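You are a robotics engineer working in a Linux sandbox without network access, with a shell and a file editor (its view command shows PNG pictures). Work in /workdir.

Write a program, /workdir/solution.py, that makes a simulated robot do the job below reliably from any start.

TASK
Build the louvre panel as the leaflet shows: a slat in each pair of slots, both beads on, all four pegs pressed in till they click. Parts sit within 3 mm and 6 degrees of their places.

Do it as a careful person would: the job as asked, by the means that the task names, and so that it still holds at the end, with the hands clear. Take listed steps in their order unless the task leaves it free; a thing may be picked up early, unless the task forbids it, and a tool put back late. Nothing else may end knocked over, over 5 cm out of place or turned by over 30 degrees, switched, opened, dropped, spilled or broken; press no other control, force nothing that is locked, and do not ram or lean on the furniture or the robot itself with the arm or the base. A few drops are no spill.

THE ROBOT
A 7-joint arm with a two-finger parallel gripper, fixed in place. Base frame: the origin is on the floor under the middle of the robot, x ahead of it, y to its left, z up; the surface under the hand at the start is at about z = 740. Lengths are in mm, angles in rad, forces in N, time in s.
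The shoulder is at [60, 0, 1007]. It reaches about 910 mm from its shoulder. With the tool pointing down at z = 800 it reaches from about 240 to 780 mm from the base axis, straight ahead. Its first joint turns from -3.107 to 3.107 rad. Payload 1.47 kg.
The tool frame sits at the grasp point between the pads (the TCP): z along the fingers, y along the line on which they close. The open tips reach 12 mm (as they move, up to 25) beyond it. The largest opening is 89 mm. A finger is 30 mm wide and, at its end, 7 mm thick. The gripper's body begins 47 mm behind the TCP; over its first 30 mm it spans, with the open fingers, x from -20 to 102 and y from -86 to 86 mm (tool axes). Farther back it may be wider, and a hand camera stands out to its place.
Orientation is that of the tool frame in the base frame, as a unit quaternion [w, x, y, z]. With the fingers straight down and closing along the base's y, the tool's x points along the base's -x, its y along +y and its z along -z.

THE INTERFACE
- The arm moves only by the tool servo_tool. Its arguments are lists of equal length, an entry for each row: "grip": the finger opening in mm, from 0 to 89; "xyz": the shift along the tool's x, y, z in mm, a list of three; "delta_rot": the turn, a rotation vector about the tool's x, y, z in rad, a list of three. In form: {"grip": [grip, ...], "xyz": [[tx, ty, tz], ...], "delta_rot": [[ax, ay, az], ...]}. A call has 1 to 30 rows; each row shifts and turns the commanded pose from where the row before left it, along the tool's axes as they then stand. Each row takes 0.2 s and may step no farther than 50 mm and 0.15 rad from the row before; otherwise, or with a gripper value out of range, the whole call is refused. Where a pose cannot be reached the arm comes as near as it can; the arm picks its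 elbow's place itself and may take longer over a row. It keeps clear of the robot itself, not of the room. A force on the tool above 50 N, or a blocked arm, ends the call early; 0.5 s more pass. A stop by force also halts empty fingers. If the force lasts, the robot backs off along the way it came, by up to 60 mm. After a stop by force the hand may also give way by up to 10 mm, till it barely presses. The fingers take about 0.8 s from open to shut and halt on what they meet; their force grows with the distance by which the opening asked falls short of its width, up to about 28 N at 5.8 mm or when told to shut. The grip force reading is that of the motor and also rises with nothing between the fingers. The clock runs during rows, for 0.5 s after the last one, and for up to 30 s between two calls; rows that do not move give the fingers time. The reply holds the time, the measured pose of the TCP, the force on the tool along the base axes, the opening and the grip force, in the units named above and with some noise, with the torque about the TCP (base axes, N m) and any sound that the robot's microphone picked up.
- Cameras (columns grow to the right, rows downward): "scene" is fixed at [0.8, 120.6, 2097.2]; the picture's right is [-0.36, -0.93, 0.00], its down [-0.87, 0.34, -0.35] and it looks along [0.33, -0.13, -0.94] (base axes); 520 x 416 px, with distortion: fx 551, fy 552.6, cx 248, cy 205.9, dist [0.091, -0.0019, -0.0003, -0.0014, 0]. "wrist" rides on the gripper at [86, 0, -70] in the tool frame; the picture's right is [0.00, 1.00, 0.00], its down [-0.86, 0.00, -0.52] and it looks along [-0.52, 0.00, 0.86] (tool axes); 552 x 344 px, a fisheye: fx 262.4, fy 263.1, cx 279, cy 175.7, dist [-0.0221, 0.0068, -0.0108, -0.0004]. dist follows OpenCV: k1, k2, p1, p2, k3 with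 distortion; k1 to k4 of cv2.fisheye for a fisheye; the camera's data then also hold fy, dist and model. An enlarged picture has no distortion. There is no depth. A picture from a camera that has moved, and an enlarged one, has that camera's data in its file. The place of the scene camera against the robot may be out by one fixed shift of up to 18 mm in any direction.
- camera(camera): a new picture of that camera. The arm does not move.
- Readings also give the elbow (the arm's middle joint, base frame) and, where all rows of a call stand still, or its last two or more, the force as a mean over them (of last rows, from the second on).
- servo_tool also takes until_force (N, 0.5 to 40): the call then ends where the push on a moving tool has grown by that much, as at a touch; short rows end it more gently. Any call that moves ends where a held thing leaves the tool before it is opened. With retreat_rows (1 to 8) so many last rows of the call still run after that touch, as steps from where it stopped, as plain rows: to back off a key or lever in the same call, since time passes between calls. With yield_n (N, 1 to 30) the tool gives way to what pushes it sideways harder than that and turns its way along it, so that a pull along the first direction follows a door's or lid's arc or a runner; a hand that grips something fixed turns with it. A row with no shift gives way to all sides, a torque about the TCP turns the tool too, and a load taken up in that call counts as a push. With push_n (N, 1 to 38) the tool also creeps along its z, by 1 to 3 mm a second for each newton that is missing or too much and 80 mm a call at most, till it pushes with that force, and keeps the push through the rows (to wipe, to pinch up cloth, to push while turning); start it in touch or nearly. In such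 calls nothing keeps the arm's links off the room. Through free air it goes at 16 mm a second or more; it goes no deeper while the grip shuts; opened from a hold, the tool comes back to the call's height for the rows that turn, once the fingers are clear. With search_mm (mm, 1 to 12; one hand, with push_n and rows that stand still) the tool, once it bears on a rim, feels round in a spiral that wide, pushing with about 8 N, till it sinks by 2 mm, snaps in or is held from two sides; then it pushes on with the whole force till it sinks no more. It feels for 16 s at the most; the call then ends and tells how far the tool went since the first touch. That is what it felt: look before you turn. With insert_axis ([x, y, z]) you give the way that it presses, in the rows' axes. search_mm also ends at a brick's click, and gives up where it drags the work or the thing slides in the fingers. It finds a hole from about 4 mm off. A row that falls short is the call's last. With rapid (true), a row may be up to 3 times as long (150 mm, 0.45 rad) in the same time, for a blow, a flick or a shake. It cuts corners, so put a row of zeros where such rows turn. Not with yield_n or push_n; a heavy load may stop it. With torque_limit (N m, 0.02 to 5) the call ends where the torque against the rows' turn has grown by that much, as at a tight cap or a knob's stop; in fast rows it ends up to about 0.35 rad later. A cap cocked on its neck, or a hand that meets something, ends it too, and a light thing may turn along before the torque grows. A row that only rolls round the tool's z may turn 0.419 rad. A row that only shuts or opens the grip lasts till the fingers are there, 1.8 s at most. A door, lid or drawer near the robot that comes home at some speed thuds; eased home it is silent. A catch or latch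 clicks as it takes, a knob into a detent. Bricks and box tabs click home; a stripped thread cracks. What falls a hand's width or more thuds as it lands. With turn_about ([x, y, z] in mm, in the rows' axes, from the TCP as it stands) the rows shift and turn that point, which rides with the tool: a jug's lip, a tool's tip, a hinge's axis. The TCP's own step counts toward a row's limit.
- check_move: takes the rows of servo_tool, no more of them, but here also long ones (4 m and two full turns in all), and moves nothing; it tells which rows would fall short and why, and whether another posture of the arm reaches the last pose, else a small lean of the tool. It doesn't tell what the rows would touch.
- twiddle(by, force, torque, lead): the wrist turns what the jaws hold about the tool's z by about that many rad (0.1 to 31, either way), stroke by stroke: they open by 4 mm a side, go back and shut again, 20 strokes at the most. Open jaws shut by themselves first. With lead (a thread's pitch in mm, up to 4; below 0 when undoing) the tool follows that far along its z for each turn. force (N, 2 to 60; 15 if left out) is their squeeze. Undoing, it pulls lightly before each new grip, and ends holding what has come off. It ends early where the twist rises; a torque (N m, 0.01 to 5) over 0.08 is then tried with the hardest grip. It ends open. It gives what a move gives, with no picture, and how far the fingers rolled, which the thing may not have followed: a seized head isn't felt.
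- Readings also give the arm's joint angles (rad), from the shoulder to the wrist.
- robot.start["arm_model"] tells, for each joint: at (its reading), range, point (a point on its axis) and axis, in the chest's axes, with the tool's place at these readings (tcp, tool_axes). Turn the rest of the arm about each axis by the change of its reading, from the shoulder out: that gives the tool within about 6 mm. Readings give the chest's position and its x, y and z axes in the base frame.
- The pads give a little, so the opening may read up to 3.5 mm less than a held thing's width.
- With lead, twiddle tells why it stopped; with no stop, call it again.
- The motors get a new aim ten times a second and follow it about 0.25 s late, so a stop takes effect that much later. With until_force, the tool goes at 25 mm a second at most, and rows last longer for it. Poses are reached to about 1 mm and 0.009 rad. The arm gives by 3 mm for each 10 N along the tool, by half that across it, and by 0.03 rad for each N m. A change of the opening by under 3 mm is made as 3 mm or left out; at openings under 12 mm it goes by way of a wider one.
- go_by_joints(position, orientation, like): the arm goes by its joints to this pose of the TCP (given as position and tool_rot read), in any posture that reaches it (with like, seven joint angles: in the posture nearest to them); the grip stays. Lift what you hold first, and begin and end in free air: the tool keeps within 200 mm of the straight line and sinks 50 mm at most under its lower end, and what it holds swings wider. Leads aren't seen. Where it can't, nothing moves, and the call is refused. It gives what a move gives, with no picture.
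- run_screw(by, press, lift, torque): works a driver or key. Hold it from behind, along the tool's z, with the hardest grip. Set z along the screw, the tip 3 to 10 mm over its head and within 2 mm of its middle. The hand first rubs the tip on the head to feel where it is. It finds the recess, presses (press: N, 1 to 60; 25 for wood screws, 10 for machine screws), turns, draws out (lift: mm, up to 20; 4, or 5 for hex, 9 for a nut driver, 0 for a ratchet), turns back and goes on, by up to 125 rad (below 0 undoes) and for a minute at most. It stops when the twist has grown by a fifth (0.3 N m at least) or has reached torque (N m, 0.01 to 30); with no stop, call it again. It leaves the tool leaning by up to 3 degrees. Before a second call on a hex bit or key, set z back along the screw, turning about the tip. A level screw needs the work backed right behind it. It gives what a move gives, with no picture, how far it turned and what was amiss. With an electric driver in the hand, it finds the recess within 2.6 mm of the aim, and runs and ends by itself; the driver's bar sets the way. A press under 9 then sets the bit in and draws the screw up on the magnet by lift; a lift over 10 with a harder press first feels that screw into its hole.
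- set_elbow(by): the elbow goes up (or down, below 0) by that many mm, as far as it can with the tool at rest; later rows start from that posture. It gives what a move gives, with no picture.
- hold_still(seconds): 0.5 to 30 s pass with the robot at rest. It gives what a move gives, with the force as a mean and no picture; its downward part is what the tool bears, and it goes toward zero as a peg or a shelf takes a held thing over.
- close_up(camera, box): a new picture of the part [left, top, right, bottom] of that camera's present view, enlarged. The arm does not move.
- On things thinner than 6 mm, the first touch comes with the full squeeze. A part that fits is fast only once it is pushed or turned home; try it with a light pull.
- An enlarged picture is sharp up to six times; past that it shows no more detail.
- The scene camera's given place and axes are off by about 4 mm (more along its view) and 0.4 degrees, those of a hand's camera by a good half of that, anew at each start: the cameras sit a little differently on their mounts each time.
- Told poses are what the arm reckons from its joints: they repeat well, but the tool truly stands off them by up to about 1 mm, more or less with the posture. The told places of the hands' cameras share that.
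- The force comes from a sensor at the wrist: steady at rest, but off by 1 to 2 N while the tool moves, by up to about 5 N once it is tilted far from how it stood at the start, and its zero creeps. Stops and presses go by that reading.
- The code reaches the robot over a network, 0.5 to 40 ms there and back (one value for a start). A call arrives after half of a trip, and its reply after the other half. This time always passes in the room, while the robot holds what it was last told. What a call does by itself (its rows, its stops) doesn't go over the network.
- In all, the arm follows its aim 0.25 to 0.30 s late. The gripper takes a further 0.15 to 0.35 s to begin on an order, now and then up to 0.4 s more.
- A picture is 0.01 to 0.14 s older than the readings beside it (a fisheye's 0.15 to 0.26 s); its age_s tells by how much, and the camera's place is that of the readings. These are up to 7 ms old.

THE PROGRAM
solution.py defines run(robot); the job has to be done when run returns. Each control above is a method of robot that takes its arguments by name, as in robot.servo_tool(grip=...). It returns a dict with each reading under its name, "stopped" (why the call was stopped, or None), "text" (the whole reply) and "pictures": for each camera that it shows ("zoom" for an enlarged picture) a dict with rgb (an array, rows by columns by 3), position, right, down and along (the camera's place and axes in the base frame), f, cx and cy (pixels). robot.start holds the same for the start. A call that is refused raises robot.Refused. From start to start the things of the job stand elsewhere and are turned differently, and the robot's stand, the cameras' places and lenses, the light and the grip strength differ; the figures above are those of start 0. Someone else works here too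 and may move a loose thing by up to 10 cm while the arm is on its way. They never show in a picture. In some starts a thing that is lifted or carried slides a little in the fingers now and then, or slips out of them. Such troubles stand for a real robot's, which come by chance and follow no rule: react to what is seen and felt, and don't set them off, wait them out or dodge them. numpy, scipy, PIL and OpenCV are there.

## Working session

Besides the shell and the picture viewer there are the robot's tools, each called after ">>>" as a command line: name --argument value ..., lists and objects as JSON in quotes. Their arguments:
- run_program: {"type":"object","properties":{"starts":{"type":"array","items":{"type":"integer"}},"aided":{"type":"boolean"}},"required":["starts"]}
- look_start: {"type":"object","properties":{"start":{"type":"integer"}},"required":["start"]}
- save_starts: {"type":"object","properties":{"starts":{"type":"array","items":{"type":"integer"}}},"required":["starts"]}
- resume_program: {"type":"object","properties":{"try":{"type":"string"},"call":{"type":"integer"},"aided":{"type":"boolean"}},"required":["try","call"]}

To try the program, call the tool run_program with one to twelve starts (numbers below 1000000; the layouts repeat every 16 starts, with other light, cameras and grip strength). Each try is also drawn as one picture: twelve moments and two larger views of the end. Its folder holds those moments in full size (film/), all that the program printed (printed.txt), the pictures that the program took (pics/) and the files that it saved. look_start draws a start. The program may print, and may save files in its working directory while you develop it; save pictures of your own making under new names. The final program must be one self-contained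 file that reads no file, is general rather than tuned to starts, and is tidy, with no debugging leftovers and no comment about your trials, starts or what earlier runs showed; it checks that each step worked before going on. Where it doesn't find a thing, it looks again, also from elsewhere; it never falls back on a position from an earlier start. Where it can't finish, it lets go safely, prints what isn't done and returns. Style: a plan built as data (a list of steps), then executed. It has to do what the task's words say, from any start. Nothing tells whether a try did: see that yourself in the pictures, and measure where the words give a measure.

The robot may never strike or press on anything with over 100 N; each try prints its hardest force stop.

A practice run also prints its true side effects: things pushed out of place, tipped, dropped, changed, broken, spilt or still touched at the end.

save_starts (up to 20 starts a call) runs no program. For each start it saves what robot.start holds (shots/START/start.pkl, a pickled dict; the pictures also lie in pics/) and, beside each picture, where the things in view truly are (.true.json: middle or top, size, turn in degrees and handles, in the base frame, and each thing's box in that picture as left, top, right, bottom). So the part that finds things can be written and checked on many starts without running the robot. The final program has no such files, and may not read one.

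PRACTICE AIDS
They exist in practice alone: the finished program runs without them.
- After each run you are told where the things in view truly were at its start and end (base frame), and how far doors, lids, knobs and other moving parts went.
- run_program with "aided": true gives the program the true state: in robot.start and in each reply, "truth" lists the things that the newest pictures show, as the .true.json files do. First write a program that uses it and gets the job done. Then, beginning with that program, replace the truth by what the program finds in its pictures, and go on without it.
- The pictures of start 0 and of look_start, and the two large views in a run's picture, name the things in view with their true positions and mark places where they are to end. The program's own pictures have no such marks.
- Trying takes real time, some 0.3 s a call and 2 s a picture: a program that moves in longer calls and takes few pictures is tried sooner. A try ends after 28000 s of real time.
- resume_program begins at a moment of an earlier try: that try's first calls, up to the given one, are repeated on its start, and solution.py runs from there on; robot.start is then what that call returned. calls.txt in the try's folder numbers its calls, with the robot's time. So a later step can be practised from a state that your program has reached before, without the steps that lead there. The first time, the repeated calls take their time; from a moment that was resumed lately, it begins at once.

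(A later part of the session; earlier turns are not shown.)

```bash
cd /workdir && cat src/50_bench.py src/60_worker.py
```

```text
# ----------------------------------------------- what is known of the table

class Eye:
    """The wrist camera: how it sits on the hand, and its colour cast."""

    WIDE = (79, 76, 479, 276)
    MEDIUM = (129, 86, 429, 246)

    def __init__(self, robot, arm):
        self.robot, self.arm = robot, arm
        self.lens = robot.camera(camera="wrist")["pictures"]["wrist"]
        self.mount = inverse(arm.at) @ told_pose(self.lens)
        self.correction, self.balance, self.count = np.eye(4), np.ones(3), 1

    def picture(self, box):
        self.arm.rest()
        picture = self.robot.close_up(camera="wrist", box=[int(edge) for edge in box])["pictures"]["zoom"]
        self.count += 1
        mount = inverse(self.arm.at) @ told_pose(picture)
        self.mount = self.mount @ nudge(step_between(self.mount, mount) / self.count)
        return picture

    def view(self, box):
        return View(self.picture(box), self, self.arm.width)

    def view_of(self, points):
        """A view that is enlarged to hold these points, as far as the camera sees them."""
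        local = moved(inverse(self.arm.at @ self.mount @ self.correction), points)
        off_axis = np.arccos(unit(local)[:, 2:])
        pixels = unit(local[:, :2]) * off_axis * self.lens["f"] + [self.lens["cx"], self.lens["cy"]]
        low = np.clip(pixels.min(0) - 20, [90, 0], [400, 270])
        high = np.clip(pixels.max(0) + 20, low + 60, [470, 340])
        return self.view([*low, *high])

    def tool_for(self, target, yaw, pitch, distance):
        """The tool's pose for looking at a point; the pitch is that of the view from straight down."""
        camera = pose(target) @ turn(Z, yaw) @ turn(Y, -pitch) @ pose_yz(Z * distance, -X, -Z)
        return camera @ inverse(self.mount)


class Thing:
    """A part at a pose. The grade tells how well it was seen."""

    def __init__(self, part, where, grade=1.0):
        self.part, self.where, self.grade = part, where, grade
        self.place = moved(where, part.vertices).mean(0)
        self.sure = grade > 0.5

    def solids(self, margin=0.0):
        return [moved(self.where, corners(*(ranges + [-margin, margin]))) for ranges in self.part.ranges]

    def core(self):
        """Points along the thing's middle line."""
        low, high = self.part.vertices.min(0), self.part.vertices.max(0)
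        along = np.eye(3)[(high - low).argmax()]
        return moved(self.where, np.linspace((low + 3) * along, (high - 3) * along, 15))

    def overlaps(self, other):
        return min(box.distance(other.core()).min() for box in self.part.boxes(self.where)) < 0


def measure(view, part, guess, axes, slack, reaches=(8, 4, 2, 1)):
    """A part as a view shows it near a guess. Holes tell how far along a bead or the block lies."""
    where, agreeing, in_sight = fit([view], part, guess, axes, slack, reaches)
    if part is BLOCK:
        holes = [(find_hole(view, "brightness", where @ pose(place), 12, 5), place) for place in BLOCK_HOLES]
        offsets = [hole - moved(where, place) for hole, place in holes if hole is not None]
        where = pose(np.median(offsets or [np.zeros(3)], 0)) @ where
    if part is BEAD:
        holes = [(find_hole(view, "greenness", way @ pose(place), 25, 2), way, place)
                 for way in (where, where @ turn(Z, np.pi)) for place in BEAD_HOLES]
        holes = [entry for entry in holes if entry[0] is not None]
        if not holes:
            return Thing(part, where, 0.3 * agreeing)
        hole, way, place = min(holes, key=lambda entry: np.linalg.norm(entry[0] - view.camera[:3, 3]))
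        where = way @ shift(x=moved(inverse(way), hole)[0] - place[0])
    return Thing(part, where, agreeing * min(1, in_sight / 0.25))


class Bench:
    """The table with all that is known to be on it."""

    def __init__(self):
        self.table_z = TABLE_Z
        self.frame = self.leaflet = None
        self.loose, self.fixed, self.built = [], [], {}
        self.grid = corners(range(0, 900, 15), range(-750, 751, 15), (0,))
        self.is_table = np.zeros(len(self.grid), bool)

    def on_table(self, point):
        return np.array([point[0], point[1], self.table_z])

    def panel(self):
        return [Thing(thing.part, self.frame @ thing.where) for thing in self.built.values()]

    def follow_frame(self, view):
        """The frame has play between its cleats: finds it anew by its open holes, and gives those."""
        mouths = {index: place + Z * BEAD_HEIGHT * (("bead", int(place[1] < 0)) in self.built)
                  for index, place in enumerate(FRAME_HOLES) if ("peg", index) not in self.built}
        holes = {index: find_hole(view, "greenness" if place[2] else "brightness", self.frame @ pose(place), 6, 6)
                 for index, place in mouths.items()}
        holes = {index: hole for index, hole in holes.items() if hole is not None}
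        slack = np.array([2, 2, 0, 0, 0, 0.015])

        def misses(step):
            where = self.frame @ nudge(step * slack)
            return np.concatenate([view.pixels(moved(where, mouths[index])) - view.pixels(hole)
                                   for index, hole in holes.items()] + [0.4 * step])

        self.frame = self.frame @ nudge(least_squares(misses, np.zeros(6), loss="soft_l1").x * slack)
        return holes

    def clutter(self):
        """The layer over the table in which a loose thing may lie unseen."""
        return Box(shift(z=self.table_z), (-2000, 2000), (-2000, 2000), (0, 41))

    def obstacles(self, without=None):
        boxes = [Box(shift(z=self.table_z), (-2000, 2000), (-2000, 2000), (-500, 0))]
        if self.frame is not None:
            boxes += frame_boxes(self.frame)
        if self.leaflet is not None:
            boxes.append(Box(self.leaflet @ turn(X, -LEAFLET_LEAN), (-225, 225), (-8, 170), (0, 305)))
        for thing in self.loose + self.fixed + self.panel():
            if thing.sure and thing is not without:
                boxes += thing.part.boxes(thing.where)
            if thing.sure and self.is_racked(thing):
                boxes += COMB.boxes(thing.where)
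        return boxes

    def is_resting(self, thing, within):
        """Whether all of a thing is as high over the table as in one of its usual ways to rest."""
        heights = np.sort(moved(thing.where, thing.part.vertices)[:, 2]) - self.table_z
        return any(np.abs(heights - np.sort(moved(rest, thing.part.vertices)[:, 2])).max() < within
                   for rest in thing.part.rests)

    def is_racked(self, thing):
        return thing.part is SLAT and abs(thing.where[2, 2]) > 0.9 and self.is_resting(thing, 0.5)

    def rack_places(self, without):
        """The poses of a slat in the rack's empty slots, those with the most room first."""
        slats = [thing.place for thing in self.loose if thing.part is SLAT and thing.sure and thing is not without]

        def room(where):
            return min((np.linalg.norm(where[:3, 3] - place) for place in slats), default=np.inf)

        slots = [thing.where for thing in self.fixed if thing.part is COMB and room(thing.where) > 20]
        return [where @ turn(Z, yaw) @ turn(X, roll) for where in sorted(slots, key=room, reverse=True)
                for yaw in (0, np.pi) for roll in (0, np.pi)]

    def taller_than(self, thing):
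        """The solids that may hide a part of a thing."""
        top = moved(thing.where, thing.part.vertices)[:, 2].max()
        others = [other for other in self.loose if other.sure] + self.panel() + [Thing(FRAME, self.frame)]
        return [solid for other in others for solid in other.solids(1) if solid[:, 2].max() > top + 8]

    def taken_spots(self, without):
        """The points of the table's plane that are not known to be bare table."""
        points = self.grid + Z * self.table_z
        boxes = self.obstacles(without)[1:] + [Box(self.frame, (-142, 142), (-60, 60), (-REBATE_HEIGHT, 0))]
        return points[~self.is_table | (np.min([box.distance(points) for box in boxes], 0) < 8)]

    def lookalikes(self, part):
        """Known solids that show in a part's colour."""
        solids = [solid for thing in self.panel() if thing.part is part for solid in thing.solids(2)]
        if self.leaflet is not None:
            sheet = moved(turn(X, -LEAFLET_LEAN), corners((-222, 222), (-6,), (-6, 310)))
            solids.append(moved(self.leaflet, np.vstack([sheet, corners((-222, 222), (205,), (0,))])))
        if part is BLOCK:
            solids += Thing(FRAME, self.frame).solids(4)
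        if part is PEG:
            combs = [Thing(COMB, thing.where) for thing in self.loose if thing.sure and self.is_racked(thing)]
            solids += [solid for thing in self.fixed + combs for solid in thing.solids(1)]
        return solids

    def take_stock(self, view, middle, reach):
        """Brings the list of loose things up to date around a point; gives those that the view shows."""
        self.loose = [thing for thing in self.loose
                      if view.colour_at("table", thing.core()).mean() < 0.65]
        self.is_table |= view.colour_at("table", self.grid + Z * self.table_z) > 0.9
        seen = []
        for part in (BLOCK, SLAT, BEAD, PEG):
            things = [measure(view, part, where, np.eye(3), (10, 10, 0, 0, 0, 0.3))
                      for _, where in spot(view, part, self.on_table(middle), reach, self.lookalikes(part))]
            for thing in sorted(things, key=lambda thing: -thing.grade):
                thing.sure = thing.grade > 0.62 and view.sees(thing.core()).mean() > 0.7
                if not any(other.part is part and other.overlaps(thing) for other in seen):
                    seen.append(thing)
                    self.enter(thing)
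        return seen

    def enter(self, thing):
        same = [old for old in self.loose if old.part is thing.part and old.overlaps(thing)]
        if thing.sure or not any(old.sure for old in same):
            self.loose = [old for old in self.loose if old not in same] + [thing]

    def note_slot(self, thing):
        """Remembers the slot of the rack that a slat is taken from."""
        if self.is_racked(thing) and all(apart(old.where, thing.where)[0] > 20 for old in self.fixed):
            self.fixed.append(Thing(COMB, thing.where))

    def forget(self, thing):
        self.loose = [other for other in self.loose if other is not thing]


# ------------------------------------------------------ moving and handling

class Grasp:
    """A way to take a thing: the tool's pose, the width between the pads and the opening before."""

    def __init__(self, tool, width, opening):
        self.tool, self.width, self.opening = tool, width, opening


def pinch(point, closing, tilt, width, on_pad=(0.0, 0.0)):
    """The tool's pose for a pinch from above, tilted about the closing line to raise the camera.

    The point comes to lie on the pads at on_pad: so far along the tool's x and so far behind the tips.
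    """
    upright = pose_yz(point, level(closing), -Z)
    return upright @ turn(Y, tilt) @ shift(-on_pad[0], 0, on_pad[1] - tip_reach(width))


def bar_grasps(part, where, closing, rooms, depths, tilts, alongs):
    """Pinches that close along an axis of a slat or bead, however it lies."""
    half = part.vertices.max(0)
    width = 2 * half @ closing
    for room, depth, tilt, along, side, end in itertools.product(rooms, depths, tilts, alongs, (1, -1), (1, -1)):
        inward = np.cross(end * X, side * closing)
        sunk = depth - half @ abs(inward) - PAD_HALF * abs(np.sin(tilt * DEG))
        tool = where @ pose_yz(0, side * closing, inward) @ shift(along, 0, sunk) @ turn(Y, tilt * DEG)
        if tool[2, 2] < -0.45:
            yield Grasp(tool @ shift(z=-tip_reach(width)), width, width + room)


def slides(thing, table_z):
    """Shifts of a thing, each with poses of the shut fingers: behind its end to push it, then on it to drag it."""
    ends = thing.core()[[0, -1]]
    for distance, (back, front) in itertools.product((40, 60, 80), (ends, ends[::-1])):
        along = level(front - back)
        across, point = np.cross(Z, along), back - along * (PAD_HALF + 9)
        point[2] = max(point[2] - 3, table_z + 1.5)
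        yield along * distance, [pinch(point + aside * across, side * across, 0, 0)
                                 for aside in (0, 5, -5) for side in (1, -1)]
    on_top = [pinch(thing.where[:3, 3], closing, tilt, 0, (-PAD_HALF * np.sign(tilt), 0))
              for tilt in (0, 25 * DEG) for closing in np.roll(turned([(0, 1)]), -9, 0)]
    for way in turned([(0, 20), (0, 35), (0, 55), (0, 80)]):
        yield way, on_top


def raised(where, height):
    return shift(z=height) @ where


def backed(tool, distance):
    """The tool's pose so far up along the plane of its pads."""
    return pose(distance * unit(Z - tool[:3, 1] * tool[2, 1])) @ tool


class Worker:
    """Looks, travels, takes things and lays them down."""

    def __init__(self, robot):
        self.arm = Arm(robot)
        self.eye = Eye(robot, self.arm)
        self.bench = Bench()
        self.solve = self.arm.kinematics.solve
        self.held = None  # a Thing in the tool's axes
        self.held_width = 0.0
        self.taken_from = None  # the held part's pose at the grasp
        self.last_seen = None  # the part in work, as last known
        self.missing = []  # parts that went astray, each with a point to look for it at
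        self.blocked = []  # poses of the tool that it could not get to

    # Keeping clear.

    def gap(self, tools, opening, obstacles, load=None):
        """The least distance of the hand and its load from the obstacles, over several poses."""
        skin = hand_skin(round(opening))
        if load:
            skin = np.vstack([skin, moved(load.where, load.part.skin)])
        least = np.inf
        for tool in tools:
            points = moved(tool, skin)
            for box in obstacles:
                near = points[points[:, 2] < box.top + 40]
                if len(near) and box.distance(tool[:3, 3]) < 350:
                    least = min(least, box.distance(near).min())
        return least

    def arm_is_clear(self, joints, obstacles):
        _, points, _ = self.arm.kinematics.forward(joints)
        links = np.vstack([np.linspace(points[3], points[5], 6), points[6]])
        return min(box.distance(links).min() for box in obstacles) > 85

    def can_reach(self, *tools, without=None):
        postures = (self.solve(tool) for tool in tools)
        obstacles = self.bench.obstacles(without)
        return all(joints is not None and self.arm_is_clear(joints, obstacles) for joints in postures)

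    def swing_is_clear(self, first, last):
        obstacles = self.bench.obstacles() + [self.bench.clutter()]
        way = np.linspace(first, last, 3 + int(np.abs(last - first).max() / 0.12))
        tools = [self.arm.kinematics.forward(joints)[0] for joints in way]
        return (self.gap(tools, self.arm.width, obstacles, self.held) > 10
                and all(self.arm_is_clear(joints, obstacles[:-1]) for joints in way))
< truncated lines 306-381 >
...(-60, 15), (-35, 25), (-20, 35))]
            if self.look_at(target, 290, angles):
                views.append(self.eye.view(Eye.MEDIUM))
        return views

    def search(self, part, point):
        """Takes stock around a point from three sides. Gives a part that lies there in no usual way, or None."""
        bench = self.bench
        for is_last in (False, True):
            views, known = self.views_around(point), list(bench.loose)
            seen = [thing for view in views for thing in bench.take_stock(view, point, 230)]
            if part is PEG or len(views) < 2:
                break
            rivals = [thing for thing in known + seen if thing.part is part and thing.sure]
            for thing in set(rivals) - set(known):
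                gaps = np.array([np.linalg.norm(thing.place - other.place) for other in rivals])
                thing.sure = (gaps < 3.5).sum() >= max(2, (gaps < 14).sum())
            where, score = find_stray(views, part, bench.on_table(point), bench.obstacles())
            print('stray found', score, where)  #dev
            if score < 0.46:
                break
            if is_last or np.linalg.norm((where[:3, 3] - point)[:2]) < 40:
                return Thing(part, where) if score > 0.69 else None
            point = where[:3, 3]
        return None

    def look_at_panel(self, yaw=0.0):
        """A view of the panel from above, and its open holes."""
        frame = self.bench.frame
        yaw += heading(frame[:3, 1] * np.sign(frame[:3, 1] @ frame[:3, 3]))
        target = moved(pose(frame[:3, 3]) @ turn(Z, yaw), -62 * X)
        if not self.look_at(target, 265, [(yaw, pitch) for pitch in (-18, -30, -5, 8)]):
            raise Trouble("no place to see the panel from")
        view = self.eye.view(Eye.MEDIUM)
        return view, self.bench.follow_frame(view)

    def overview(self, bearing, reach):
        """A wide picture from high up, and the point of the table at its middle."""
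        target = self.bench.on_table(moved(pose(self.arm.kinematics.shoulder) @ turn(Z, bearing), X * reach))
        if not self.look_at(target, 470, [(bearing, pitch) for pitch in (0, 12, -12, 25)]):
            raise Trouble("no place to look from")
        return self.eye.picture(Eye.WIDE), target

    def sightings(self, part):
        """Yields loose things of a kind, each just seen from close by; looks around when they run out."""
        bench = self.bench
        middle = self.bearing(bench.frame[:3, 3])

        def rank(thing):
            return (0, apart(thing.where, bench.frame)[0]) if thing.sure else (1, -thing.grade)

        for yaw, reach in ((0, None), (45, 520), (-45, 640)):
            for side in (-75, -35, 0, 35, 75) if reach else ():
                picture, target = self.overview(middle + side * DEG, reach)
                bench.take_stock(View(picture, self.eye, self.arm.width), target, 480)
            visited = []
            for _ in range(6):
                clues = [thing for thing in bench.loose if thing.part is part and bench.is_resting(thing, 3)
                         and all(np.linalg.norm(thing.place - place) > (15 if thing.sure else 60) for place in visited)]
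                if not clues:
                    break
                clue = min(clues, key=rank)
                visited.append(clue.place)
                seen = self.look_over(clue.place, yaw * DEG)
                bench.forget(clue)
                yield from sorted((thing for thing in seen if thing.part is part and thing.sure), key=rank)

    # Handling.

    def usable(self, thing, grasps, least=0.7):
        """Yields the grasps that are in reach and have room, the tight ones last."""
        table, *others = self.bench.obstacles(without=thing)
        tight = []
        for grasp in grasps:
            way = [backed(grasp.tool, distance) for distance in (0, 12, 25, HOVER)]
            if any(np.abs((tool - grasp.tool) @ [0, 0, 25, 1]).max() < 4 for tool in self.blocked):
                continue
            if self.gap(way[:1], grasp.width, [table]) < 0.3 or self.gap(way[:1], grasp.opening, others) < least:
                continue
            room = self.gap(way, grasp.opening, others)
            if room > least and self.can_reach(way[0], way[-1], without=thing):
                if room > 3:
                    yield grasp
                else:
                    tight.append((room, grasp))
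        yield from (grasp for _, grasp in sorted(tight, key=lambda pair: -pair[0]))

    def find_again(self, thing, within):
        """A thing as a close look shows it, if the camera can see it from here."""
        view = self.eye.view_of(moved(thing.where, thing.part.skin))
        view.cover(self.bench.taller_than(thing))
        if thing.part is PEG and view.sees(thing.core()).mean() < 0.5:
            return thing
        now = measure(view, thing.part, thing.where, np.eye(3), (2, 2, 0, 0, 0, 0.04), (4, 2, 1))
        distance, angle = apart(now.where, thing.where)
        if now.grade < (0.2 if thing.part is BEAD else 0.5) or distance > within or angle > 0.2:
            raise Trouble(f"the {thing.part.name} is no longer where it was")
        return now

    def take(self, thing, grasp):
        """Goes over a thing, sees that it is still there, grips it and lifts it."""
        arm, part = self.arm, thing.part
        hold, is_resting = inverse(grasp.tool) @ thing.where, self.bench.is_resting(thing, 0.5)
        arm.grip(grasp.opening + 20)
        self.travel(backed(grasp.tool, HOVER))
        self.bench.forget(thing)
        self.last_seen = thing
        if is_resting:
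            thing = self.find_again(thing, 4)
        tool = thing.where @ inverse(hold)
        arm.opening = grasp.opening
        self.go(backed(tool, HOVER - 5), step=1)
        if not arm.line(tool, step=4, touch=5) and apart(arm.at, tool)[0] > 2.5:
            self.blocked.append(grasp.tool)
            raise Trouble(f"the fingers met something over the {part.name}")
        if is_resting:
            self.find_again(thing, 3)
        arm.grip(0)
        if not -4 < arm.width - grasp.width < 2:
            arm.grip(grasp.opening)
            raise Trouble(f"the fingers missed the {part.name}")
        offset = nudge(step_between(arm.at, tool) * [1, 0, 1, 0, 1, 0])
        self.held, self.held_width = Thing(part, offset @ hold), arm.width
        self.taken_from, self.blocked = thing.where, []
        self.bench.note_slot(thing)
        self.go(backed(arm.aim, HOVER), step=6)

    def check_hold(self):
        """Measures how the held part sits between the pads."""
        part, hold = self.held.part, self.held.where
        view = self.eye.view_of(moved(self.arm.at @ hold, part.skin))
        view.colours["pale"] = np.minimum(view.colours["pale"] + view.colours["wood"], 1)  # tinted by the frame
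        self.check_load()
        guess = view.tool @ hold
        now = measure(view, part, guess, view.tool[:3, :3], (5, 0.3, 3, 0.003, 0.1, 0.003), (8, 4, 1.5, 0.8))
        if not now.sure or apart(now.where, guess)[1] > 1:
            raise Trouble(f"the {part.name} cannot be made out in the fingers")
        self.held = Thing(part, inverse(view.tool) @ now.where)

    def tool_at(self, where):
        """The tool's pose that puts the held part at a pose."""
        return where @ inverse(self.held.where)

    def bring(self, where):
        """Carries the held part to a pose in free air and sees how it sits in the fingers by then."""
        self.travel(self.tool_at(where))
        self.check_hold()

    def poke(self, point, closing, offset):
        """Brings the shut finger tips to an offset from a point; gives the tool's pose with them on the point."""
        for side in (1, -1):
            tool = pinch(point, side * closing, 0, 0)
            if self.can_reach(tool, pose(offset) @ tool):
                self.arm.grip(0)
                self.travel(pose(offset) @ tool)
                return tool
        raise Trouble("the place to press is out of reach")

    def withdraw(self):
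        """Backs the fingers up and away along their pads, gently at first."""
        sag = max(0.0, self.arm.at[2, 3] - self.arm.aim[2, 3])
        self.go(raised(backed(self.arm.aim, 6), sag), step=2)
        self.go(backed(self.arm.aim, HOVER - 6), step=8)

    def let_go(self, room):
        self.check_load()
        self.held = None
        self.arm.grip(self.held_width + room)
        self.withdraw()

    def lay(self, where):
        """Lays the held part down at a pose, feeling to either side for a slot of the rack; gives it as it lies."""
        part = self.held.part
        self.travel(backed(self.tool_at(where), HOVER))
        for aside in (0, 2, -2, 4, -4) if part is SLAT and abs(where[2, 1]) < 0.1 else (0,):
            thing = Thing(part, where @ shift(y=aside))
            tool = self.tool_at(thing.where)
            if aside:
                self.go(raised(tool, self.arm.at[2, 3] - tool[2, 3] + 10), step=3)
            self.arm.line(tool, step=2, touch=4)
            self.check_load()
            if self.arm.at[2, 3] - tool[2, 3] < 9.5:
                break
        self.let_go(10)
        self.last_seen = None
        self.bench.loose.append(thing)
        return thing

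    def recover(self):
        """After a trouble: frees the hand and puts back what it holds."""
        if self.gap([self.arm.at], self.arm.width, [self.bench.clutter()], self.held) < 20:
            self.withdraw()
        if self.held:
            self.lay(self.taken_from)

    def set_down(self):
        """The last resort: lowers what the hand holds onto whatever lies beneath, and lets go."""
        if self.held:
            self.arm.line(raised(self.arm.aim, self.bench.table_z - self.arm.aim[2, 3]), step=3, touch=4)
            self.let_go(10)

    def stand_back(self):
        """Takes the open hand up and away from the work."""
        self.recover()
        if self.bench.frame is not None:
            self.look_at_panel()

    def plan_move(self, thing, grasps, places, without=None):
        """One of these grasps and one of these poses that the thing can be moved by and to, or None."""
        grasps = list(itertools.islice(self.usable(without or thing, grasps), 8))
        for where in places if grasps else ():
            for grasp in grasps:
                release = Grasp(raised(where @ inverse(thing.where) @ grasp.tool, 6), grasp.width, grasp.width + 10)
                if any(self.usable(without or thing, [release])):
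                    return grasp, where
        return None

    def move(self, thing, grasps, places):
        """Moves a thing if that can be planned; gives it as it then lies, or None."""
        plan = self.plan_move(thing, grasps, places)
        if not plan:
            return None
        self.take(thing, plan[0])
        return self.lay(plan[1])

    def bare_places(self, thing):
        """Yields poses in which a thing lies flat on bare table, the nearest first."""
        taken = cKDTree(self.bench.taken_spots(thing))
        spots = self.bench.grid + Z * self.bench.table_z
        reach = np.linalg.norm((spots - self.arm.kinematics.shoulder)[:, :2], axis=1)
        spots = spots[(taken.query(spots)[0] > 55) & (reach > 310) & (reach < 640)]
        rest = thing.part.rests[-1]
        up = rest[2, :3] * np.copysign(1, rest[2, :3] @ thing.where[2, :3])
        flat = pose(axes=Rotation.align_vectors([Z], [thing.where[:3, :3] @ up])[0].as_matrix() @ thing.where[:3, :3])
        while len(spots):
            nearest = spots[np.linalg.norm(spots - thing.place, axis=1).argmin()]
            spots = spots[np.linalg.norm(spots - nearest, axis=1) > 50]
            for yaw in sorted(range(-180, 180, 20), key=abs):
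                where = pose(nearest + rest[:3, 3]) @ turn(Z, yaw * DEG) @ flat
                if taken.query(moved(where, thing.part.skin))[0].min() > 32:
                    yield where

    def plan_slide(self, thing, grasps):
        """A pose of the shut fingers and a shift, by which a thing gets to where one of these grasps has room."""
        skin, others = moved(thing.where, thing.part.skin), self.bench.obstacles(without=thing)[1:]

        def room(way):
            return min(box.distance(skin + way).min() for box in others)

        for way, tools in slides(thing, self.bench.table_z):
            if (min(room(way * share) for share in (0.25, 0.5, 1)) > min(room(0), 0) - 2
                    and any(self.usable(thing, [Grasp(pose(way) @ g.tool, g.width, g.opening) for g in grasps], 4))):
                for touch in self.usable(thing, [Grasp(tool, 0, 0) for tool in tools]):
                    path = [pose(way * share) @ touch.tool for share in np.linspace(0, 1, 9)]
                    if self.gap(path, 0, others) > 0.3 and self.can_reach(path[-1]):
                        return touch.tool, way
        return None

    def slide(self, thing, grasps):
        """Slides a thing that these grasps have no room at, if that can be planned."""
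        arm, plan = self.arm, self.plan_slide(thing, grasps)
        if not plan:
            return False
        tool, way = plan
        print('drag', way, tool[:3, 3] - thing.place)  #dev
        arm.grip(0)
        self.travel(raised(tool, HOVER))
        self.bench.forget(thing)
        self.last_seen = Thing(thing.part, pose(way) @ thing.where)
        if not arm.line(tool, step=2, touch=3):
            arm.line(raised(arm.aim, -2))
        arm.line(pose(way) @ arm.aim, step=2, touch=12)
        print('dragged', arm.force)  #dev
        arm.line(pose(-2 * unit(way)) @ arm.aim)
        self.withdraw()
        self.look_over(self.last_seen.place)
        return True

    def move_clear(self, thing, grasps, next_grasps_of=None):
        """Moves a thing to bare table, where the next grasps have ample room. Slides one that cannot be gripped."""
        grasps = list(grasps)
        if not any(self.usable(thing, grasps)):
            return self.slide(thing, grasps)
        places = (where for where in self.bare_places(thing)
                  if not next_grasps_of or any(self.usable(thing, next_grasps_of(where), 6)))
        return self.move(thing, grasps, places)

    def fetch(self, part, grasps_of, rearrange):
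        """Takes up a loose part by one of these grasps. One that they do not fit is first rearranged."""
        for _ in range(6):
            for thing in self.sightings(part):
                for grasp in self.usable(thing, grasps_of(thing.where)):
                    return self.take(thing, grasp)
                if rearrange(thing):
                    break
            else:
                break
        hints = sorted((thing for thing in self.bench.loose if thing.part is part), key=lambda thing: -thing.grade)
        self.missing += [(part, thing.place) for thing in hints[:3]] + [(part, self.bench.frame[:3, 3])]
        raise Trouble(f"no {part.name} is to be had")
```

```bash
cd /workdir && sed -n 98,182p src/60_worker.py
```

```text
        way = np.linspace(first, last, 3 + int(np.abs(last - first).max() / 0.12))
        tools = [self.arm.kinematics.forward(joints)[0] for joints in way]
        return (self.gap(tools, self.arm.width, obstacles, self.held) > 10
                and all(self.arm_is_clear(joints, obstacles[:-1]) for joints in way))

    def over(self, tool, height):
        """A pose that much higher, drawn toward the robot where the arm is too short."""
        inward = level(self.arm.kinematics.shoulder - tool[:3, 3])
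        for pull in (0, 0.2, 0.5):
            higher = pose(height * (Z + pull * inward)) @ tool
            joints = self.solve(higher)
            if joints is not None:
                return higher, joints
        return None, None

    def travel(self, goal):
        """Goes to a pose in free air: up as far as needed, across by the joints, and down."""
        arm = self.arm
        for rise, fall in sorted(itertools.product((0, 20, 45, 90, 160, 260), repeat=2), key=sum):
            start, first = self.over(arm.aim, rise) if rise else (arm.aim, arm.joints)
            end, last = self.over(goal, fall)
            if first is None or last is None or not self.swing_is_clear(first, last):
                continue
            if rise:
                self.go(start)
            if not arm.swing(end, last):
                self.check_load()
                self.go(end)
            if fall:
                self.go(goal)
            return
        raise Trouble("no clear way to the next pose")

    def go(self, goal, step=15.0):
        """A straight move through free air."""
        went = self.arm.line(goal, step)
        self.check_load()
        if not went or apart(self.arm.at, goal)[0] > 4:
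            self.arm.aim = self.arm.at
            raise Trouble("a move fell short")

    def check_load(self):
        if self.held:
            before, now = self.last_seen, Thing(self.held.part, self.arm.at @ self.held.where)
            self.last_seen = now
            if self.arm.width < self.held_width - 3:
                count = int(1.5 + np.linalg.norm(now.place - before.place) / 170)
                self.missing += [(now.part, point) for point in np.linspace(now.place, before.place, count)]
                self.held = self.last_seen = None
                raise Trouble(f"the {now.part.name} left the fingers")

    # Looking.

    def look_at(self, target, distance, angles):
        """Brings the camera over a point, at the first (yaw, pitch) that the arm can take."""
        if self.arm.opening != WIDE_OPEN and not self.held:
            self.arm.grip(WIDE_OPEN)
        for yaw, pitch in angles:
            tool = self.eye.tool_for(target, yaw, pitch * DEG, distance)
            if self.can_reach(tool) and self.gap([tool], WIDE_OPEN, self.bench.obstacles()) > 15:
                self.travel(tool)
                return True
        return False

    def bearing(self, point):
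        return heading(point - self.arm.kinematics.shoulder)

    def look_over(self, point, yaw=0.0):
        """Takes stock around a point from close above."""
        yaws = self.bearing(point) + yaw + np.array([0, 50, -50, 100, -100]) * DEG
        if not self.look_at(point, 290, [(yaw, pitch) for pitch in (-5, -20, 12, 28) for yaw in yaws]):
            return []
        return self.bench.take_stock(self.eye.view(Eye.MEDIUM), point, 230)

    def views_around(self, point):
        """Views of a point from three sides."""
        views, bearing, target = [], self.bearing(point), self.bench.on_table(point) + Z * 20
        for side in (1, 0, -1):
            angles = [(bearing + side * yaw * DEG, pitch)
                      for yaw, pitch in ((100, -20), (70, -22), (-60, 15), (-35, 25), (-20, 35))]
            if self.look_at(target, 290, angles):
                views.append(self.eye.view(Eye.MEDIUM))
        return views

    def search(self, part, point):
```

```bash
cd /workdir && cat src/70_steps.py
```

```text
# ------------------------------------------------------- finding the frame

def colours_at(views, points):
    return np.vstack([view.read(view.rgb, view.pixels(points))[view.sees(points)] for view in views])


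def find_frame(worker):
    """Looks over the table till the frame shows; gives its rough pose and the pictures.

    The table, which is the bluest thing in sight, also tells the camera's colour cast.
    """
    eye, shots = worker.eye, []
    for reach, bearings in ((500, (45, 0, -45)), (380, (-20, 20)), (600, (85, 20, -20, -85))):
        shots += [worker.overview(bearing * DEG, reach) for bearing in bearings]
        colours = colours_at([View(picture, eye, WIDE_OPEN) for picture, _ in shots],
                             corners(range(280, 620, 8), range(-350, 350, 8), (TABLE_Z,))) + 0.01
        tints = colours / colours[:, 1:2]
        blueness = tints[:, 2] - tints[:, 0]
        eye.balance = eye.balance * TABLE_TINT / np.median(tints[blueness > np.median(blueness)], 0)
        found = [entry for picture, target in shots
                 for entry in spot(View(picture, eye, WIDE_OPEN), FRAME, target, 480) if entry[0] > 0.5]
        if found:
            return max(found, key=lambda entry: entry[0])[1], shots
    raise Trouble("the frame is not to be seen")


def calibrate(worker, frame):
    """Sees the frame's holes from several sides, and so finds the frame and the camera's true seat."""
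    eye, sights, views = worker.eye, [], []
    outward = heading(frame[:3, 1] * np.sign(frame[:3, 1] @ frame[:3, 3]))
    for yaw, pitch in ((-85, -22), (0, -5), (0, -38), (85, -22), (40, -10), (-40, -10)):
        if len(views) >= 4 and len(sights) >= 12:
            break
        yaw = outward + yaw * DEG
        target = moved(pose(frame[:3, 3]) @ turn(Z, yaw), -25 * X)
        if worker.look_at(target, 270, [(yaw, pitch + change) for change in (0, 12, -12)]):
            view = eye.view(Eye.MEDIUM)
            holes = [(place, find_hole(view, "brightness", frame @ pose(place), 13, 13)) for place in FRAME_HOLES]
            sights += [(view, place, view.pixels(hole)) for place, hole in holes if hole is not None]
            views.append(view)
    if len(sights) < 8:
        raise Trouble("the frame's holes are not to be seen")

    def unpacked(x):
        return nudge(x[:6] * np.repeat([2.5, 0.004], 3)), frame @ nudge(np.r_[x[6:9], 0, 0, x[9] / 100])

    def misses(x):
        correction, where = unpacked(x)
        return np.concatenate([
            (view.pixels(moved(where, place), view.told @ correction) - pixel) * view.grain(moved(where, place))
            for view, place, pixel in sights] + [0.1 * x[:6]])

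    result = least_squares(misses, np.zeros(10), loss="soft_l1", f_scale=0.3)
    if np.median(np.abs(result.fun)) > 0.4:
        raise Trouble("the views of the frame do not agree")
    eye.correction, frame = unpacked(result.x)
    return frame, views


def survey(worker):
    """Finds the frame, the way that its slots lean, the leaflet and the loose parts."""
    eye, bench = worker.eye, worker.bench
    worker.go(raised(worker.arm.aim, max(1.0, TABLE_Z + 350 - worker.arm.aim[2, 3])), step=30)
    rough, shots = find_frame(worker)
    bench.leaflet = find_leaflet([View(picture, eye, WIDE_OPEN) for picture, _ in shots], rough)
    frame, views = calibrate(worker, rough)
    shadows = corners(SLOT_MOUTHS - 3.5, (-67, -65, 65, 67), (0,))
    bench.frame = min((frame, frame @ turn(Z, np.pi)),
                      key=lambda where: np.median(colours_at(views, moved(where, shadows))))
    bench.fixed = [Thing(CLEATS, frame)]
    bench.table_z = frame[2, 3] - REBATE_HEIGHT
    for picture, target in shots:
        bench.take_stock(View(picture, eye, WIDE_OPEN), target, 480)


# -------------------------------------------------------------------- slats

def slat_grasps(where):
    """Pinches on the faces of a standing slat, at its upper edge."""
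    if abs(where[2, 2]) < 0.9:
        return
    outward = np.sign(np.cross(Z, where[:3, 1]) @ where[:3, 3])
    for side, tilt, along in itertools.product((outward, -outward), (0, 10, 20), (0, 20, -20)):
        depth = 11 + 8 * np.sin(tilt * DEG)
        yield Grasp(pinch(moved(where, X * along) + Z * 17.5, side * where[:3, 1], tilt * DEG, 7, (0, depth)), 7, 18)


def on_end_grasps(where):
    return bar_grasps(SLAT, where, Y, (40,), (24, 18), (45, -45, 35, -35, 55, -55), (0,))


def stand_slat(worker, slat):
    """Gets a slat that lies flat into the rack: by its edges on end into one comb, then by its faces into both."""
    slots = worker.bench.rack_places(slat)

    def grasps_of(where, tilts=(45, -45, 35, -35), alongs=(0, -20, 20)):
        return bar_grasps(SLAT, where, Z, (10,), (6.2,), tilts, alongs)

    def can_go_on(where):
        return worker.plan_move(Thing(SLAT, where), on_end_grasps(where), slots, without=slat)

    if abs(slat.where[2, 1]) < 0.9:
        return None
    on_end = (raised(slot @ shift(x=side * COMB_OFFSET) @ turn(Y, 90 * DEG), 52) for slot in slots for side in (1, -1))
    standing = worker.move(slat, grasps_of(slat.where), filter(can_go_on, on_end))
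    if not standing:
        return worker.move_clear(slat, grasps_of(slat.where, (0, 20, -20), (0, 35, -35, 62, -62)), grasps_of)
    return worker.move(standing, on_end_grasps(standing.where), slots)


def slat_place(slot):
    return shift(x=SLOT_MOUTHS[slot]) @ turn(Y, SLOT_LEAN) @ shift(z=-SLAT_SEAT) @ turn(Z, 90 * DEG)


def fit_slat(worker, slot):
    arm, bench = worker.arm, worker.bench

    def seat_for(hold):
        seats = sorted((slat_place(slot) @ turn(Z, yaw) for yaw in (0, np.pi)),
                       key=lambda seat: -(bench.frame @ seat @ inverse(hold))[:3, 0] @ level(bench.frame[:3, 3]))
        return next((seat for seat in seats
                     if worker.can_reach(*[bench.frame @ seat @ shift(z=z) @ inverse(hold) for z in (0, 70)])), None)

    def grasps_of(where):
        return (grasp for grasp in slat_grasps(where) if seat_for(inverse(grasp.tool) @ where) is not None)

    worker.fetch(SLAT, grasps_of, lambda slat: stand_slat(worker, slat))
    seat = seat_for(worker.held.where)
    for along, across in ((0, 0), (0, 0), (1.5, 0), (-1.5, 0), (0, 1), (0, -1)):
        worker.bring(bench.frame @ seat @ shift(-20 * np.sign(worker.held.where[0, 0]), 0, 70))
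        bench.follow_frame(worker.eye.view(Eye.WIDE))
        line = bench.frame @ seat @ shift(along, across)
        worker.go(worker.tool_at(line @ shift(z=52)), step=6)
        if arm.line(worker.tool_at(line @ shift(z=27)), step=1.5, touch=7):
            break
        worker.go(worker.tool_at(line @ shift(z=55)), step=5)
    else:
        raise Trouble("the slat does not enter its slots")
    short = next((z for z in np.arange(-1.5, 27) if worker.gap(
        [worker.tool_at(line @ shift(z=z))], 13, frame_boxes(bench.frame)) > 0.8), 27)
    arm.line(worker.tool_at(line @ shift(z=short)), step=2.5, touch=10)
    print('slat in', short, (inverse(line) @ arm.at @ worker.held.where)[2, 3])  #dev
    worker.let_go(6.5)


def slat_is_in(worker, slot):
    """Sees the slat in its slots and, unless the fingers took it all the way, pushes it home."""
    arm, bench, place = worker.arm, worker.bench, slat_place(slot)
    view, _ = worker.look_at_panel()
    seat = bench.frame @ place
    print('slat pale', view.colour_at("pale", moved(seat, corners(range(-50, 51, 10), (0,), (8, 15)))).mean())  #dev
    if view.colour_at("pale", moved(seat, corners(range(-50, 51, 10), (0,), (8, 15)))).mean() < 0.6:
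        return False
    if not worker.last_seen or moved(inverse(seat), worker.last_seen.place)[2] > 1.5:
        crest = moved(bench.frame, X * (SLOT_MOUTHS[slot] - 3))
        closing = bench.frame[:3, 1] * np.sign(np.cross(Z, bench.frame[:3, 1]) @ crest)
        tool = worker.poke(crest, closing, seat[:3, 2] * 45)
        touched = not arm.line(pose(seat[:3, 2] * -7) @ tool, step=2.5, touch=6)
        proud = arm.at[2, 3] - tool[2, 3]
        print('slat pushed', touched, proud, arm.force)  #dev
        worker.withdraw()
        if proud > 1.2 or not touched:
            return False
    bench.built["slat", slot] = Thing(SLAT, place)
    return True


# -------------------------------------------------------------------- beads

def bead_grasps(where):
    """Pinches across a bead; the camera is to see one of its holes."""
    return bar_grasps(BEAD, where, Y, (10,), (8,), (0, 15, 30), (25, 45, 10, 65, -10, -40))


def bead_place(side):
    return turn(Z, np.pi * side) @ BEAD_PLACE


def fit_bead(worker, side):
    """Sets one end of a bead in the rebate, slides it to the corner, lowers the other and draws both to the rim."""
    arm = worker.arm
    seat = worker.bench.frame @ bead_place(side)

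    def grasps_of(where):
        return (grasp for grasp in bead_grasps(where)
                if worker.can_reach(*[raised(seat, height) @ inverse(where) @ grasp.tool for height in (0, 60)]))

    worker.fetch(BEAD, grasps_of, lambda bead: worker.move_clear(bead, bead_grasps(bead.where), grasps_of))
    worker.bring(seat @ shift(0, -2, 30))
    for end in (1, -1):
        tilt = turn(Y, end * 3 * DEG)
        worker.go(worker.tool_at(seat @ shift(-5 * end, -3, 20) @ tilt), step=4)
        for stop in (shift(-5 * end, -3, 6.5) @ tilt, shift(2.5 * end, -3, 6.5) @ tilt,
                     shift(2 * end, -3, -1), shift(0, 3, -1)):
            arm.line(worker.tool_at(seat @ stop), step=1.5, touch=12)
            worker.check_load()
            print('bead at', (inverse(seat) @ arm.at @ worker.held.where)[:3, 3], seat[:3, :3].T @ arm.force)  #dev
        if worker.last_seen.place[2] - seat[2, 3] < 1:
            return worker.let_go(10)
        worker.go(raised(arm.aim, 12), step=3)
    raise Trouble("the bead does not drop into its rebate")


def bead_is_on(worker, side):
    bench = worker.bench
    bench.built["bead", side] = Thing(BEAD, bead_place(side))
    for yaw in (0, 35, -35):
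        _, holes = worker.look_at_panel(yaw * DEG)
        if len(holes) == len(FRAME_HOLES):
            found = moved(inverse(bench.frame), list(holes.values()))
            if np.abs(found - FRAME_HOLES)[:, :2].max() < 1.3:
                return True
    del bench.built["bead", side]
    return False


# --------------------------------------------------------------------- pegs

def peg_pinches(where, point, closing, width, ways, deepest=np.inf):
    """Pinches at a point of a lying peg, as deep as the table allows.

    Each way is a tilt, a roll about the peg, and the place of the point across the pads.
    """
    table_z, opening = where[2, 3] - PEG.rests[0][2, 3], width + 9
    tips = corners((-PAD_HALF, PAD_HALF), (-opening / 2 - 7, opening / 2 + 7), (tip_reach(width),))
    for tilt, roll, aside in ways:
        tool = where @ turn(Z, roll * DEG) @ inverse(where) @ pinch(point, closing, tilt * DEG, width, (aside, 0))
        depth = (moved(tool, tips)[:, 2].min() - table_z - 0.8) / -tool[2, 2]
        if depth > 2:
            yield Grasp(tool @ shift(z=min(depth, deepest)), width, opening)


def peg_grasps(where, tilts):
    """Pinches on a lying peg's head from behind, so that its shank stands out past the tips."""
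    return peg_pinches(where, where[:3, 3], np.cross(where[:3, 2], Z), 15, [(tilt, 0, -11) for tilt in tilts], 4.5)


def peg_shifting_grasps(where):
    """Any pinch, across the head, end to end or across the shank, that serves to lay a peg elsewhere."""
    across = np.cross(where[:3, 2], Z)
    for place, closing, width, rolls in ((0, across, 15, (0, 15, -15)), (13, where[:3, 2], 39, (0,)),
                                         (24, across, 7, (0, 8, -8, 15, -15))):
        for roll, tilt, side in itertools.product(rolls, (0, 20, -20, 35, 50, -35), (1, -1)):
            ways = [(tilt, roll, aside) for aside in ((-10 * np.sign(tilt),) if tilt else (0, 11, -11))]
            for grasp in peg_pinches(where, moved(where, Z * place), side * closing, width, ways):
                head = moved(inverse(grasp.tool) @ where, PEG.solids[0])
                if width > 7 or np.abs(head[:, 0]).min() > PAD_HALF:
                    yield grasp


def peg_place(index):
    return pose(FRAME_HOLES[index] + Z * (BEAD_HEIGHT + PEG_HEAD / 2)) @ turn(X, np.pi)


def peg_entry(worker, hole, hold):
    """The easiest pose of the tool that holds a peg upright at a hole and has room to push it in, or None."""
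    options, obstacles = [], worker.bench.obstacles()
    for yaw in range(0, 360, 15):
        tool = pose(hole + Z * PEG_TIP) @ turn(X, np.pi) @ turn(Z, yaw * DEG) @ inverse(hold)
        lowest, *above = (raised(tool, height) for height in (-PEG_CAUGHT, 20, 45))
        if (worker.gap([lowest], 15, obstacles) > 2 and worker.gap([lowest], 25, obstacles) > 1
                and worker.gap(above, 25, obstacles) > 12 and worker.can_reach(raised(lowest, -5), *above)):
            joints = worker.solve(lowest)
            if joints is not None:
                options.append((abs(joints[6]) + abs(joints[4]) + 3 * abs(joints[3] - 2), tool))
    return min(options, key=lambda option: option[0])[1] if options else None


def sight_hole(worker, hole):
    """Finds the held peg's tip, which rests on the bead, and the hole beside it in one picture."""
    guess = worker.arm.at @ worker.held.where
    guess = raised(guess, hole[2] - moved(guess, Z * PEG_TIP)[2])
    view = worker.eye.view_of(np.vstack([moved(guess, SHANK.skin), hole + turned([(0, 8)])]))
    red, green, _ = cv2.split(cv2.GaussianBlur(view.rgb, (0, 0), 0.8))
    view.colours["brown"] = ramp((red - green) / (red + green + 0.05), 0.03, 0.2)  # the bead tints the hue
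    view.cover([moved(guess, turned([(0, 6), (23, 6)]))])
    axes = pose_yz(0, level(view.tool[:3, 1]), Z)[:3, :3]
    shank = measure(view, SHANK, guess, axes, (0, 1, 4, 0, 0, 0), (5, 3, 1.5, 0.8))
    tip, camera = moved(shank.where, Z * PEG_TIP), view.camera[:3, 3]
    expected = camera + (hole - camera) * (tip - camera)[2] / (hole - camera)[2]
    mouth = find_hole(view, "brightness", pose(expected, axes), 8, 4)
    print('way', shank.grade, tip, hole, expected, mouth)  #dev
    if mouth is None or shank.grade < 0.3:
        raise Trouble("the peg's tip and its hole cannot be made out")
    worker.held = Thing(PEG, inverse(view.tool) @ shank.where)
    return mouth


def set_peg(worker, index):
    """Rests a peg's tip on the bead beside its hole, sees how far off the hole is, and stands the peg in it."""
    arm, bench = worker.arm, worker.bench

    def tip_at(tool):
        return moved(tool @ worker.held.where, Z * PEG_TIP)

    looks = (worker.look_at_panel(yaw * DEG)[1] for yaw in (0, 35, -35))
    hole = next((holes[index] for holes in looks if index in holes), None)
    if hole is None:
        raise Trouble("the peg's hole is not to be seen")
    tilts = [tilt for tilt in (50, 55, 45, 40) for grasp in peg_grasps(PEG.rests[0], [tilt])
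             if peg_entry(worker, hole, inverse(grasp.tool) @ PEG.rests[0]) is not None]
    grasps_of = functools.partial(peg_grasps, tilts=tilts)
    worker.fetch(PEG, grasps_of, lambda peg: worker.move_clear(peg, peg_shifting_grasps(peg.where), grasps_of))
    along, inward = bench.frame[:3, 0], -bench.frame[:3, 1] * np.sign(FRAME_HOLES[index, 1])
    tool = peg_entry(worker, hole, worker.held.where)
    if tool is None:
        raise Trouble("the peg's hole is out of reach")
    beside = pose(3 * inward - 12 * along * np.sign(along @ tool[:3, 0])) @ tool
    worker.travel(raised(tool, 20))
    for _ in range(3):
        worker.go(raised(beside, 10), step=4)
        if arm.line(raised(beside, -8), step=0.7, touch=2.5):
            raise Trouble("the peg's tip does not meet the bead")
        worker.check_load()
        mouth = sight_hole(worker, hole)
        tool = pose(mouth - tip_at(arm.aim)) @ arm.aim
        for stop in (raised(arm.aim, 9), raised(tool, 9), raised(tool, 3)):
            worker.go(stop, step=3)
        print('stray', tip_at(arm.at) - mouth)  #dev
        tool = pose((mouth - tip_at(arm.at)) * [0.7, 0.7, 0]) @ tool
        worker.go(raised(tool, 1.5))
        idle = arm.force[2]
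        arm.line(raised(tool, -4), step=1, touch=6)
        print('peg first', tip_at(arm.at) - mouth, arm.force)  #dev
        for depth in (15, 16.5, 18):
            if 0.9 < (mouth - tip_at(arm.at))[2] < PEG_CAUGHT and arm.force[2] - idle < 12:
                arm.line(raised(tool, -depth), step=1.5, touch=14)
        worker.check_load()
        print('peg in', round(tool[2, 3] - arm.aim[2, 3]), tip_at(arm.at) - mouth, arm.force)  #dev
        if (mouth - tip_at(arm.at))[2] >= PEG_CAUGHT:
            arm.line(raised(arm.aim, arm.at[2, 3] - arm.aim[2, 3]))
            return worker.let_go(26)
        worker.go(raised(tool, 10), step=3)
    raise Trouble("the peg does not enter its hole")


def peg_is_home(worker, index):
    """Sees the peg stand in its hole, and presses it down till it clicks."""
    arm, bench, place = worker.arm, worker.bench, peg_place(index)
    bench.built["peg", index] = Thing(PEG, raised(place, 22))
    view, _ = worker.look_at_panel()
    top = moved(bench.frame @ place, -Z * PEG_HEAD / 2)
    print('peg brown', view.colour_at("brown", top + corners((0,), (0,), range(-4, 9, 2))))  #dev
    if view.colour_at("brown", top + corners((0,), (0,), range(-4, 9, 2))).mean() < 0.3:
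        del bench.built["peg", index]
        return False
    tool = worker.poke(top, np.cross(top - arm.kinematics.shoulder, Z), Z * 36)
    idle, clicks = arm.force, arm.clicks
    arm.line(raised(tool, -2), step=2, touch=3)
    print('peg top', arm.at[2, 3] - tool[2, 3])  #dev
    while arm.clicks == clicks and arm.force[2] - idle[2] < 38 and arm.aim[2, 3] > tool[2, 3] - 24:
        ease = np.clip(0.12 * (arm.force - idle) + 0.4 * (top - arm.at[:3, 3]), -1, 1) * [1, 1, 0]
        if not arm.line(pose(ease - 2.2 * Z) @ arm.aim, step=1.2):
            break
    print('press', arm.at[:3, 3] - tool[:3, 3], arm.force - idle, arm.clicks)  #dev
    is_home = arm.clicks > clicks or abs(arm.at[2, 3] - tool[2, 3] + 1.5) < 1.5
    if is_home:
        bench.built["peg", index] = Thing(PEG, place)
    worker.withdraw()
    return is_home


# ------------------------------------------------------ parts that went astray

def retrieve(worker, stray):
    """Puts a slat or bead that lies any way back into the rack or flat on the table."""
    part, where, tilts, alongs = stray.part, stray.where, (0, 20, -20), (0, 20, -20, 40, -40, 60, -60)
    if part is BEAD:
        return worker.move_clear(stray, bar_grasps(part, where, Y, (18, 10), (12, 8), tilts, alongs))
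    slots = worker.bench.rack_places(stray)
    if abs(where[2, 0]) > 0.9:
        return worker.move(stray, on_end_grasps(where), slots)
    by_edges = list(bar_grasps(part, where, Z, (14, 7), (10, 6), tilts, alongs))
    if abs(where[2, 1]) > 0.82:
        across = level(np.cross(where[:3, 0], Z))
        levelled = pose_yz(where[:3, 3], np.cross(across, where[:3, 0]), across)
        by_edges[:0] = bar_grasps(part, levelled, Z, (14, 7), (12,), tilts, alongs)
    return (worker.move(stray, bar_grasps(part, where, Y, (18, 10), (14, 9), tilts, alongs), slots)
            or worker.move_clear(stray, by_edges))


def gather(worker):
    """Looks for the parts that went astray and retrieves them, as well as those that had to be left before."""
    bench = worker.bench
    for stray in [thing for thing in bench.loose if not bench.is_resting(thing, 3)]:
        attempt(worker, retrieve, stray)
    for _ in range(10):
        if worker.last_seen:
            worker.missing.insert(0, (worker.last_seen.part, worker.last_seen.place))
            worker.last_seen = None
        if not worker.missing:
            return
        stray = attempt(worker, Worker.search, *worker.missing.pop(0))
        if stray:
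            bench.loose.append(stray)
            if not bench.is_resting(stray, 3):
                attempt(worker, retrieve, stray)


# --------------------------------------------------------------------- plan

Step = collections.namedtuple("Step", "name do check arguments")

TRIES = 6
PLAN = ([Step("find the frame", survey, lambda worker: worker.bench.frame is not None, ())]
        + [Step(f"fit slat {slot + 1}", fit_slat, slat_is_in, (slot,)) for slot in range(7)]
        + [Step(f"fit bead {side + 1}", fit_bead, bead_is_on, (side,)) for side in range(2)]
        + [Step(f"fit peg {hole + 1}", set_peg, peg_is_home, (hole,)) for hole in range(4)])


def attempt(worker, action, *arguments):
    """Runs an action; after a trouble, frees the hand and gives None."""
    troubles = (Trouble, worker.arm.robot.Refused)
    try:
        return action(worker, *arguments)
    except troubles as trouble:
        print(f"Trouble: {trouble}")
    for remedy in (worker.recover, worker.recover, worker.set_down):
        with contextlib.suppress(*troubles):
            return remedy()
        print('Trouble in recovery')  #dev
    return None


def carry_out(worker, step):
    """Tries a step till its check passes; between tries, looks for the part that it left behind."""
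    for _ in range(TRIES):
        print('==', step.name)  #dev
        gather(worker)
        attempt(worker, step.do, *step.arguments)
        if attempt(worker, step.check, *step.arguments):
            worker.last_seen = None
            return True
        print('Trouble check failed')  #dev
    return False


def run(robot):
    worker = Worker(robot)
    left = list(itertools.dropwhile(functools.partial(carry_out, worker), PLAN))
    attempt(worker, Worker.stand_back)
    print("Not done: " + ", ".join(step.name for step in left) if left else "The panel is built.")
```

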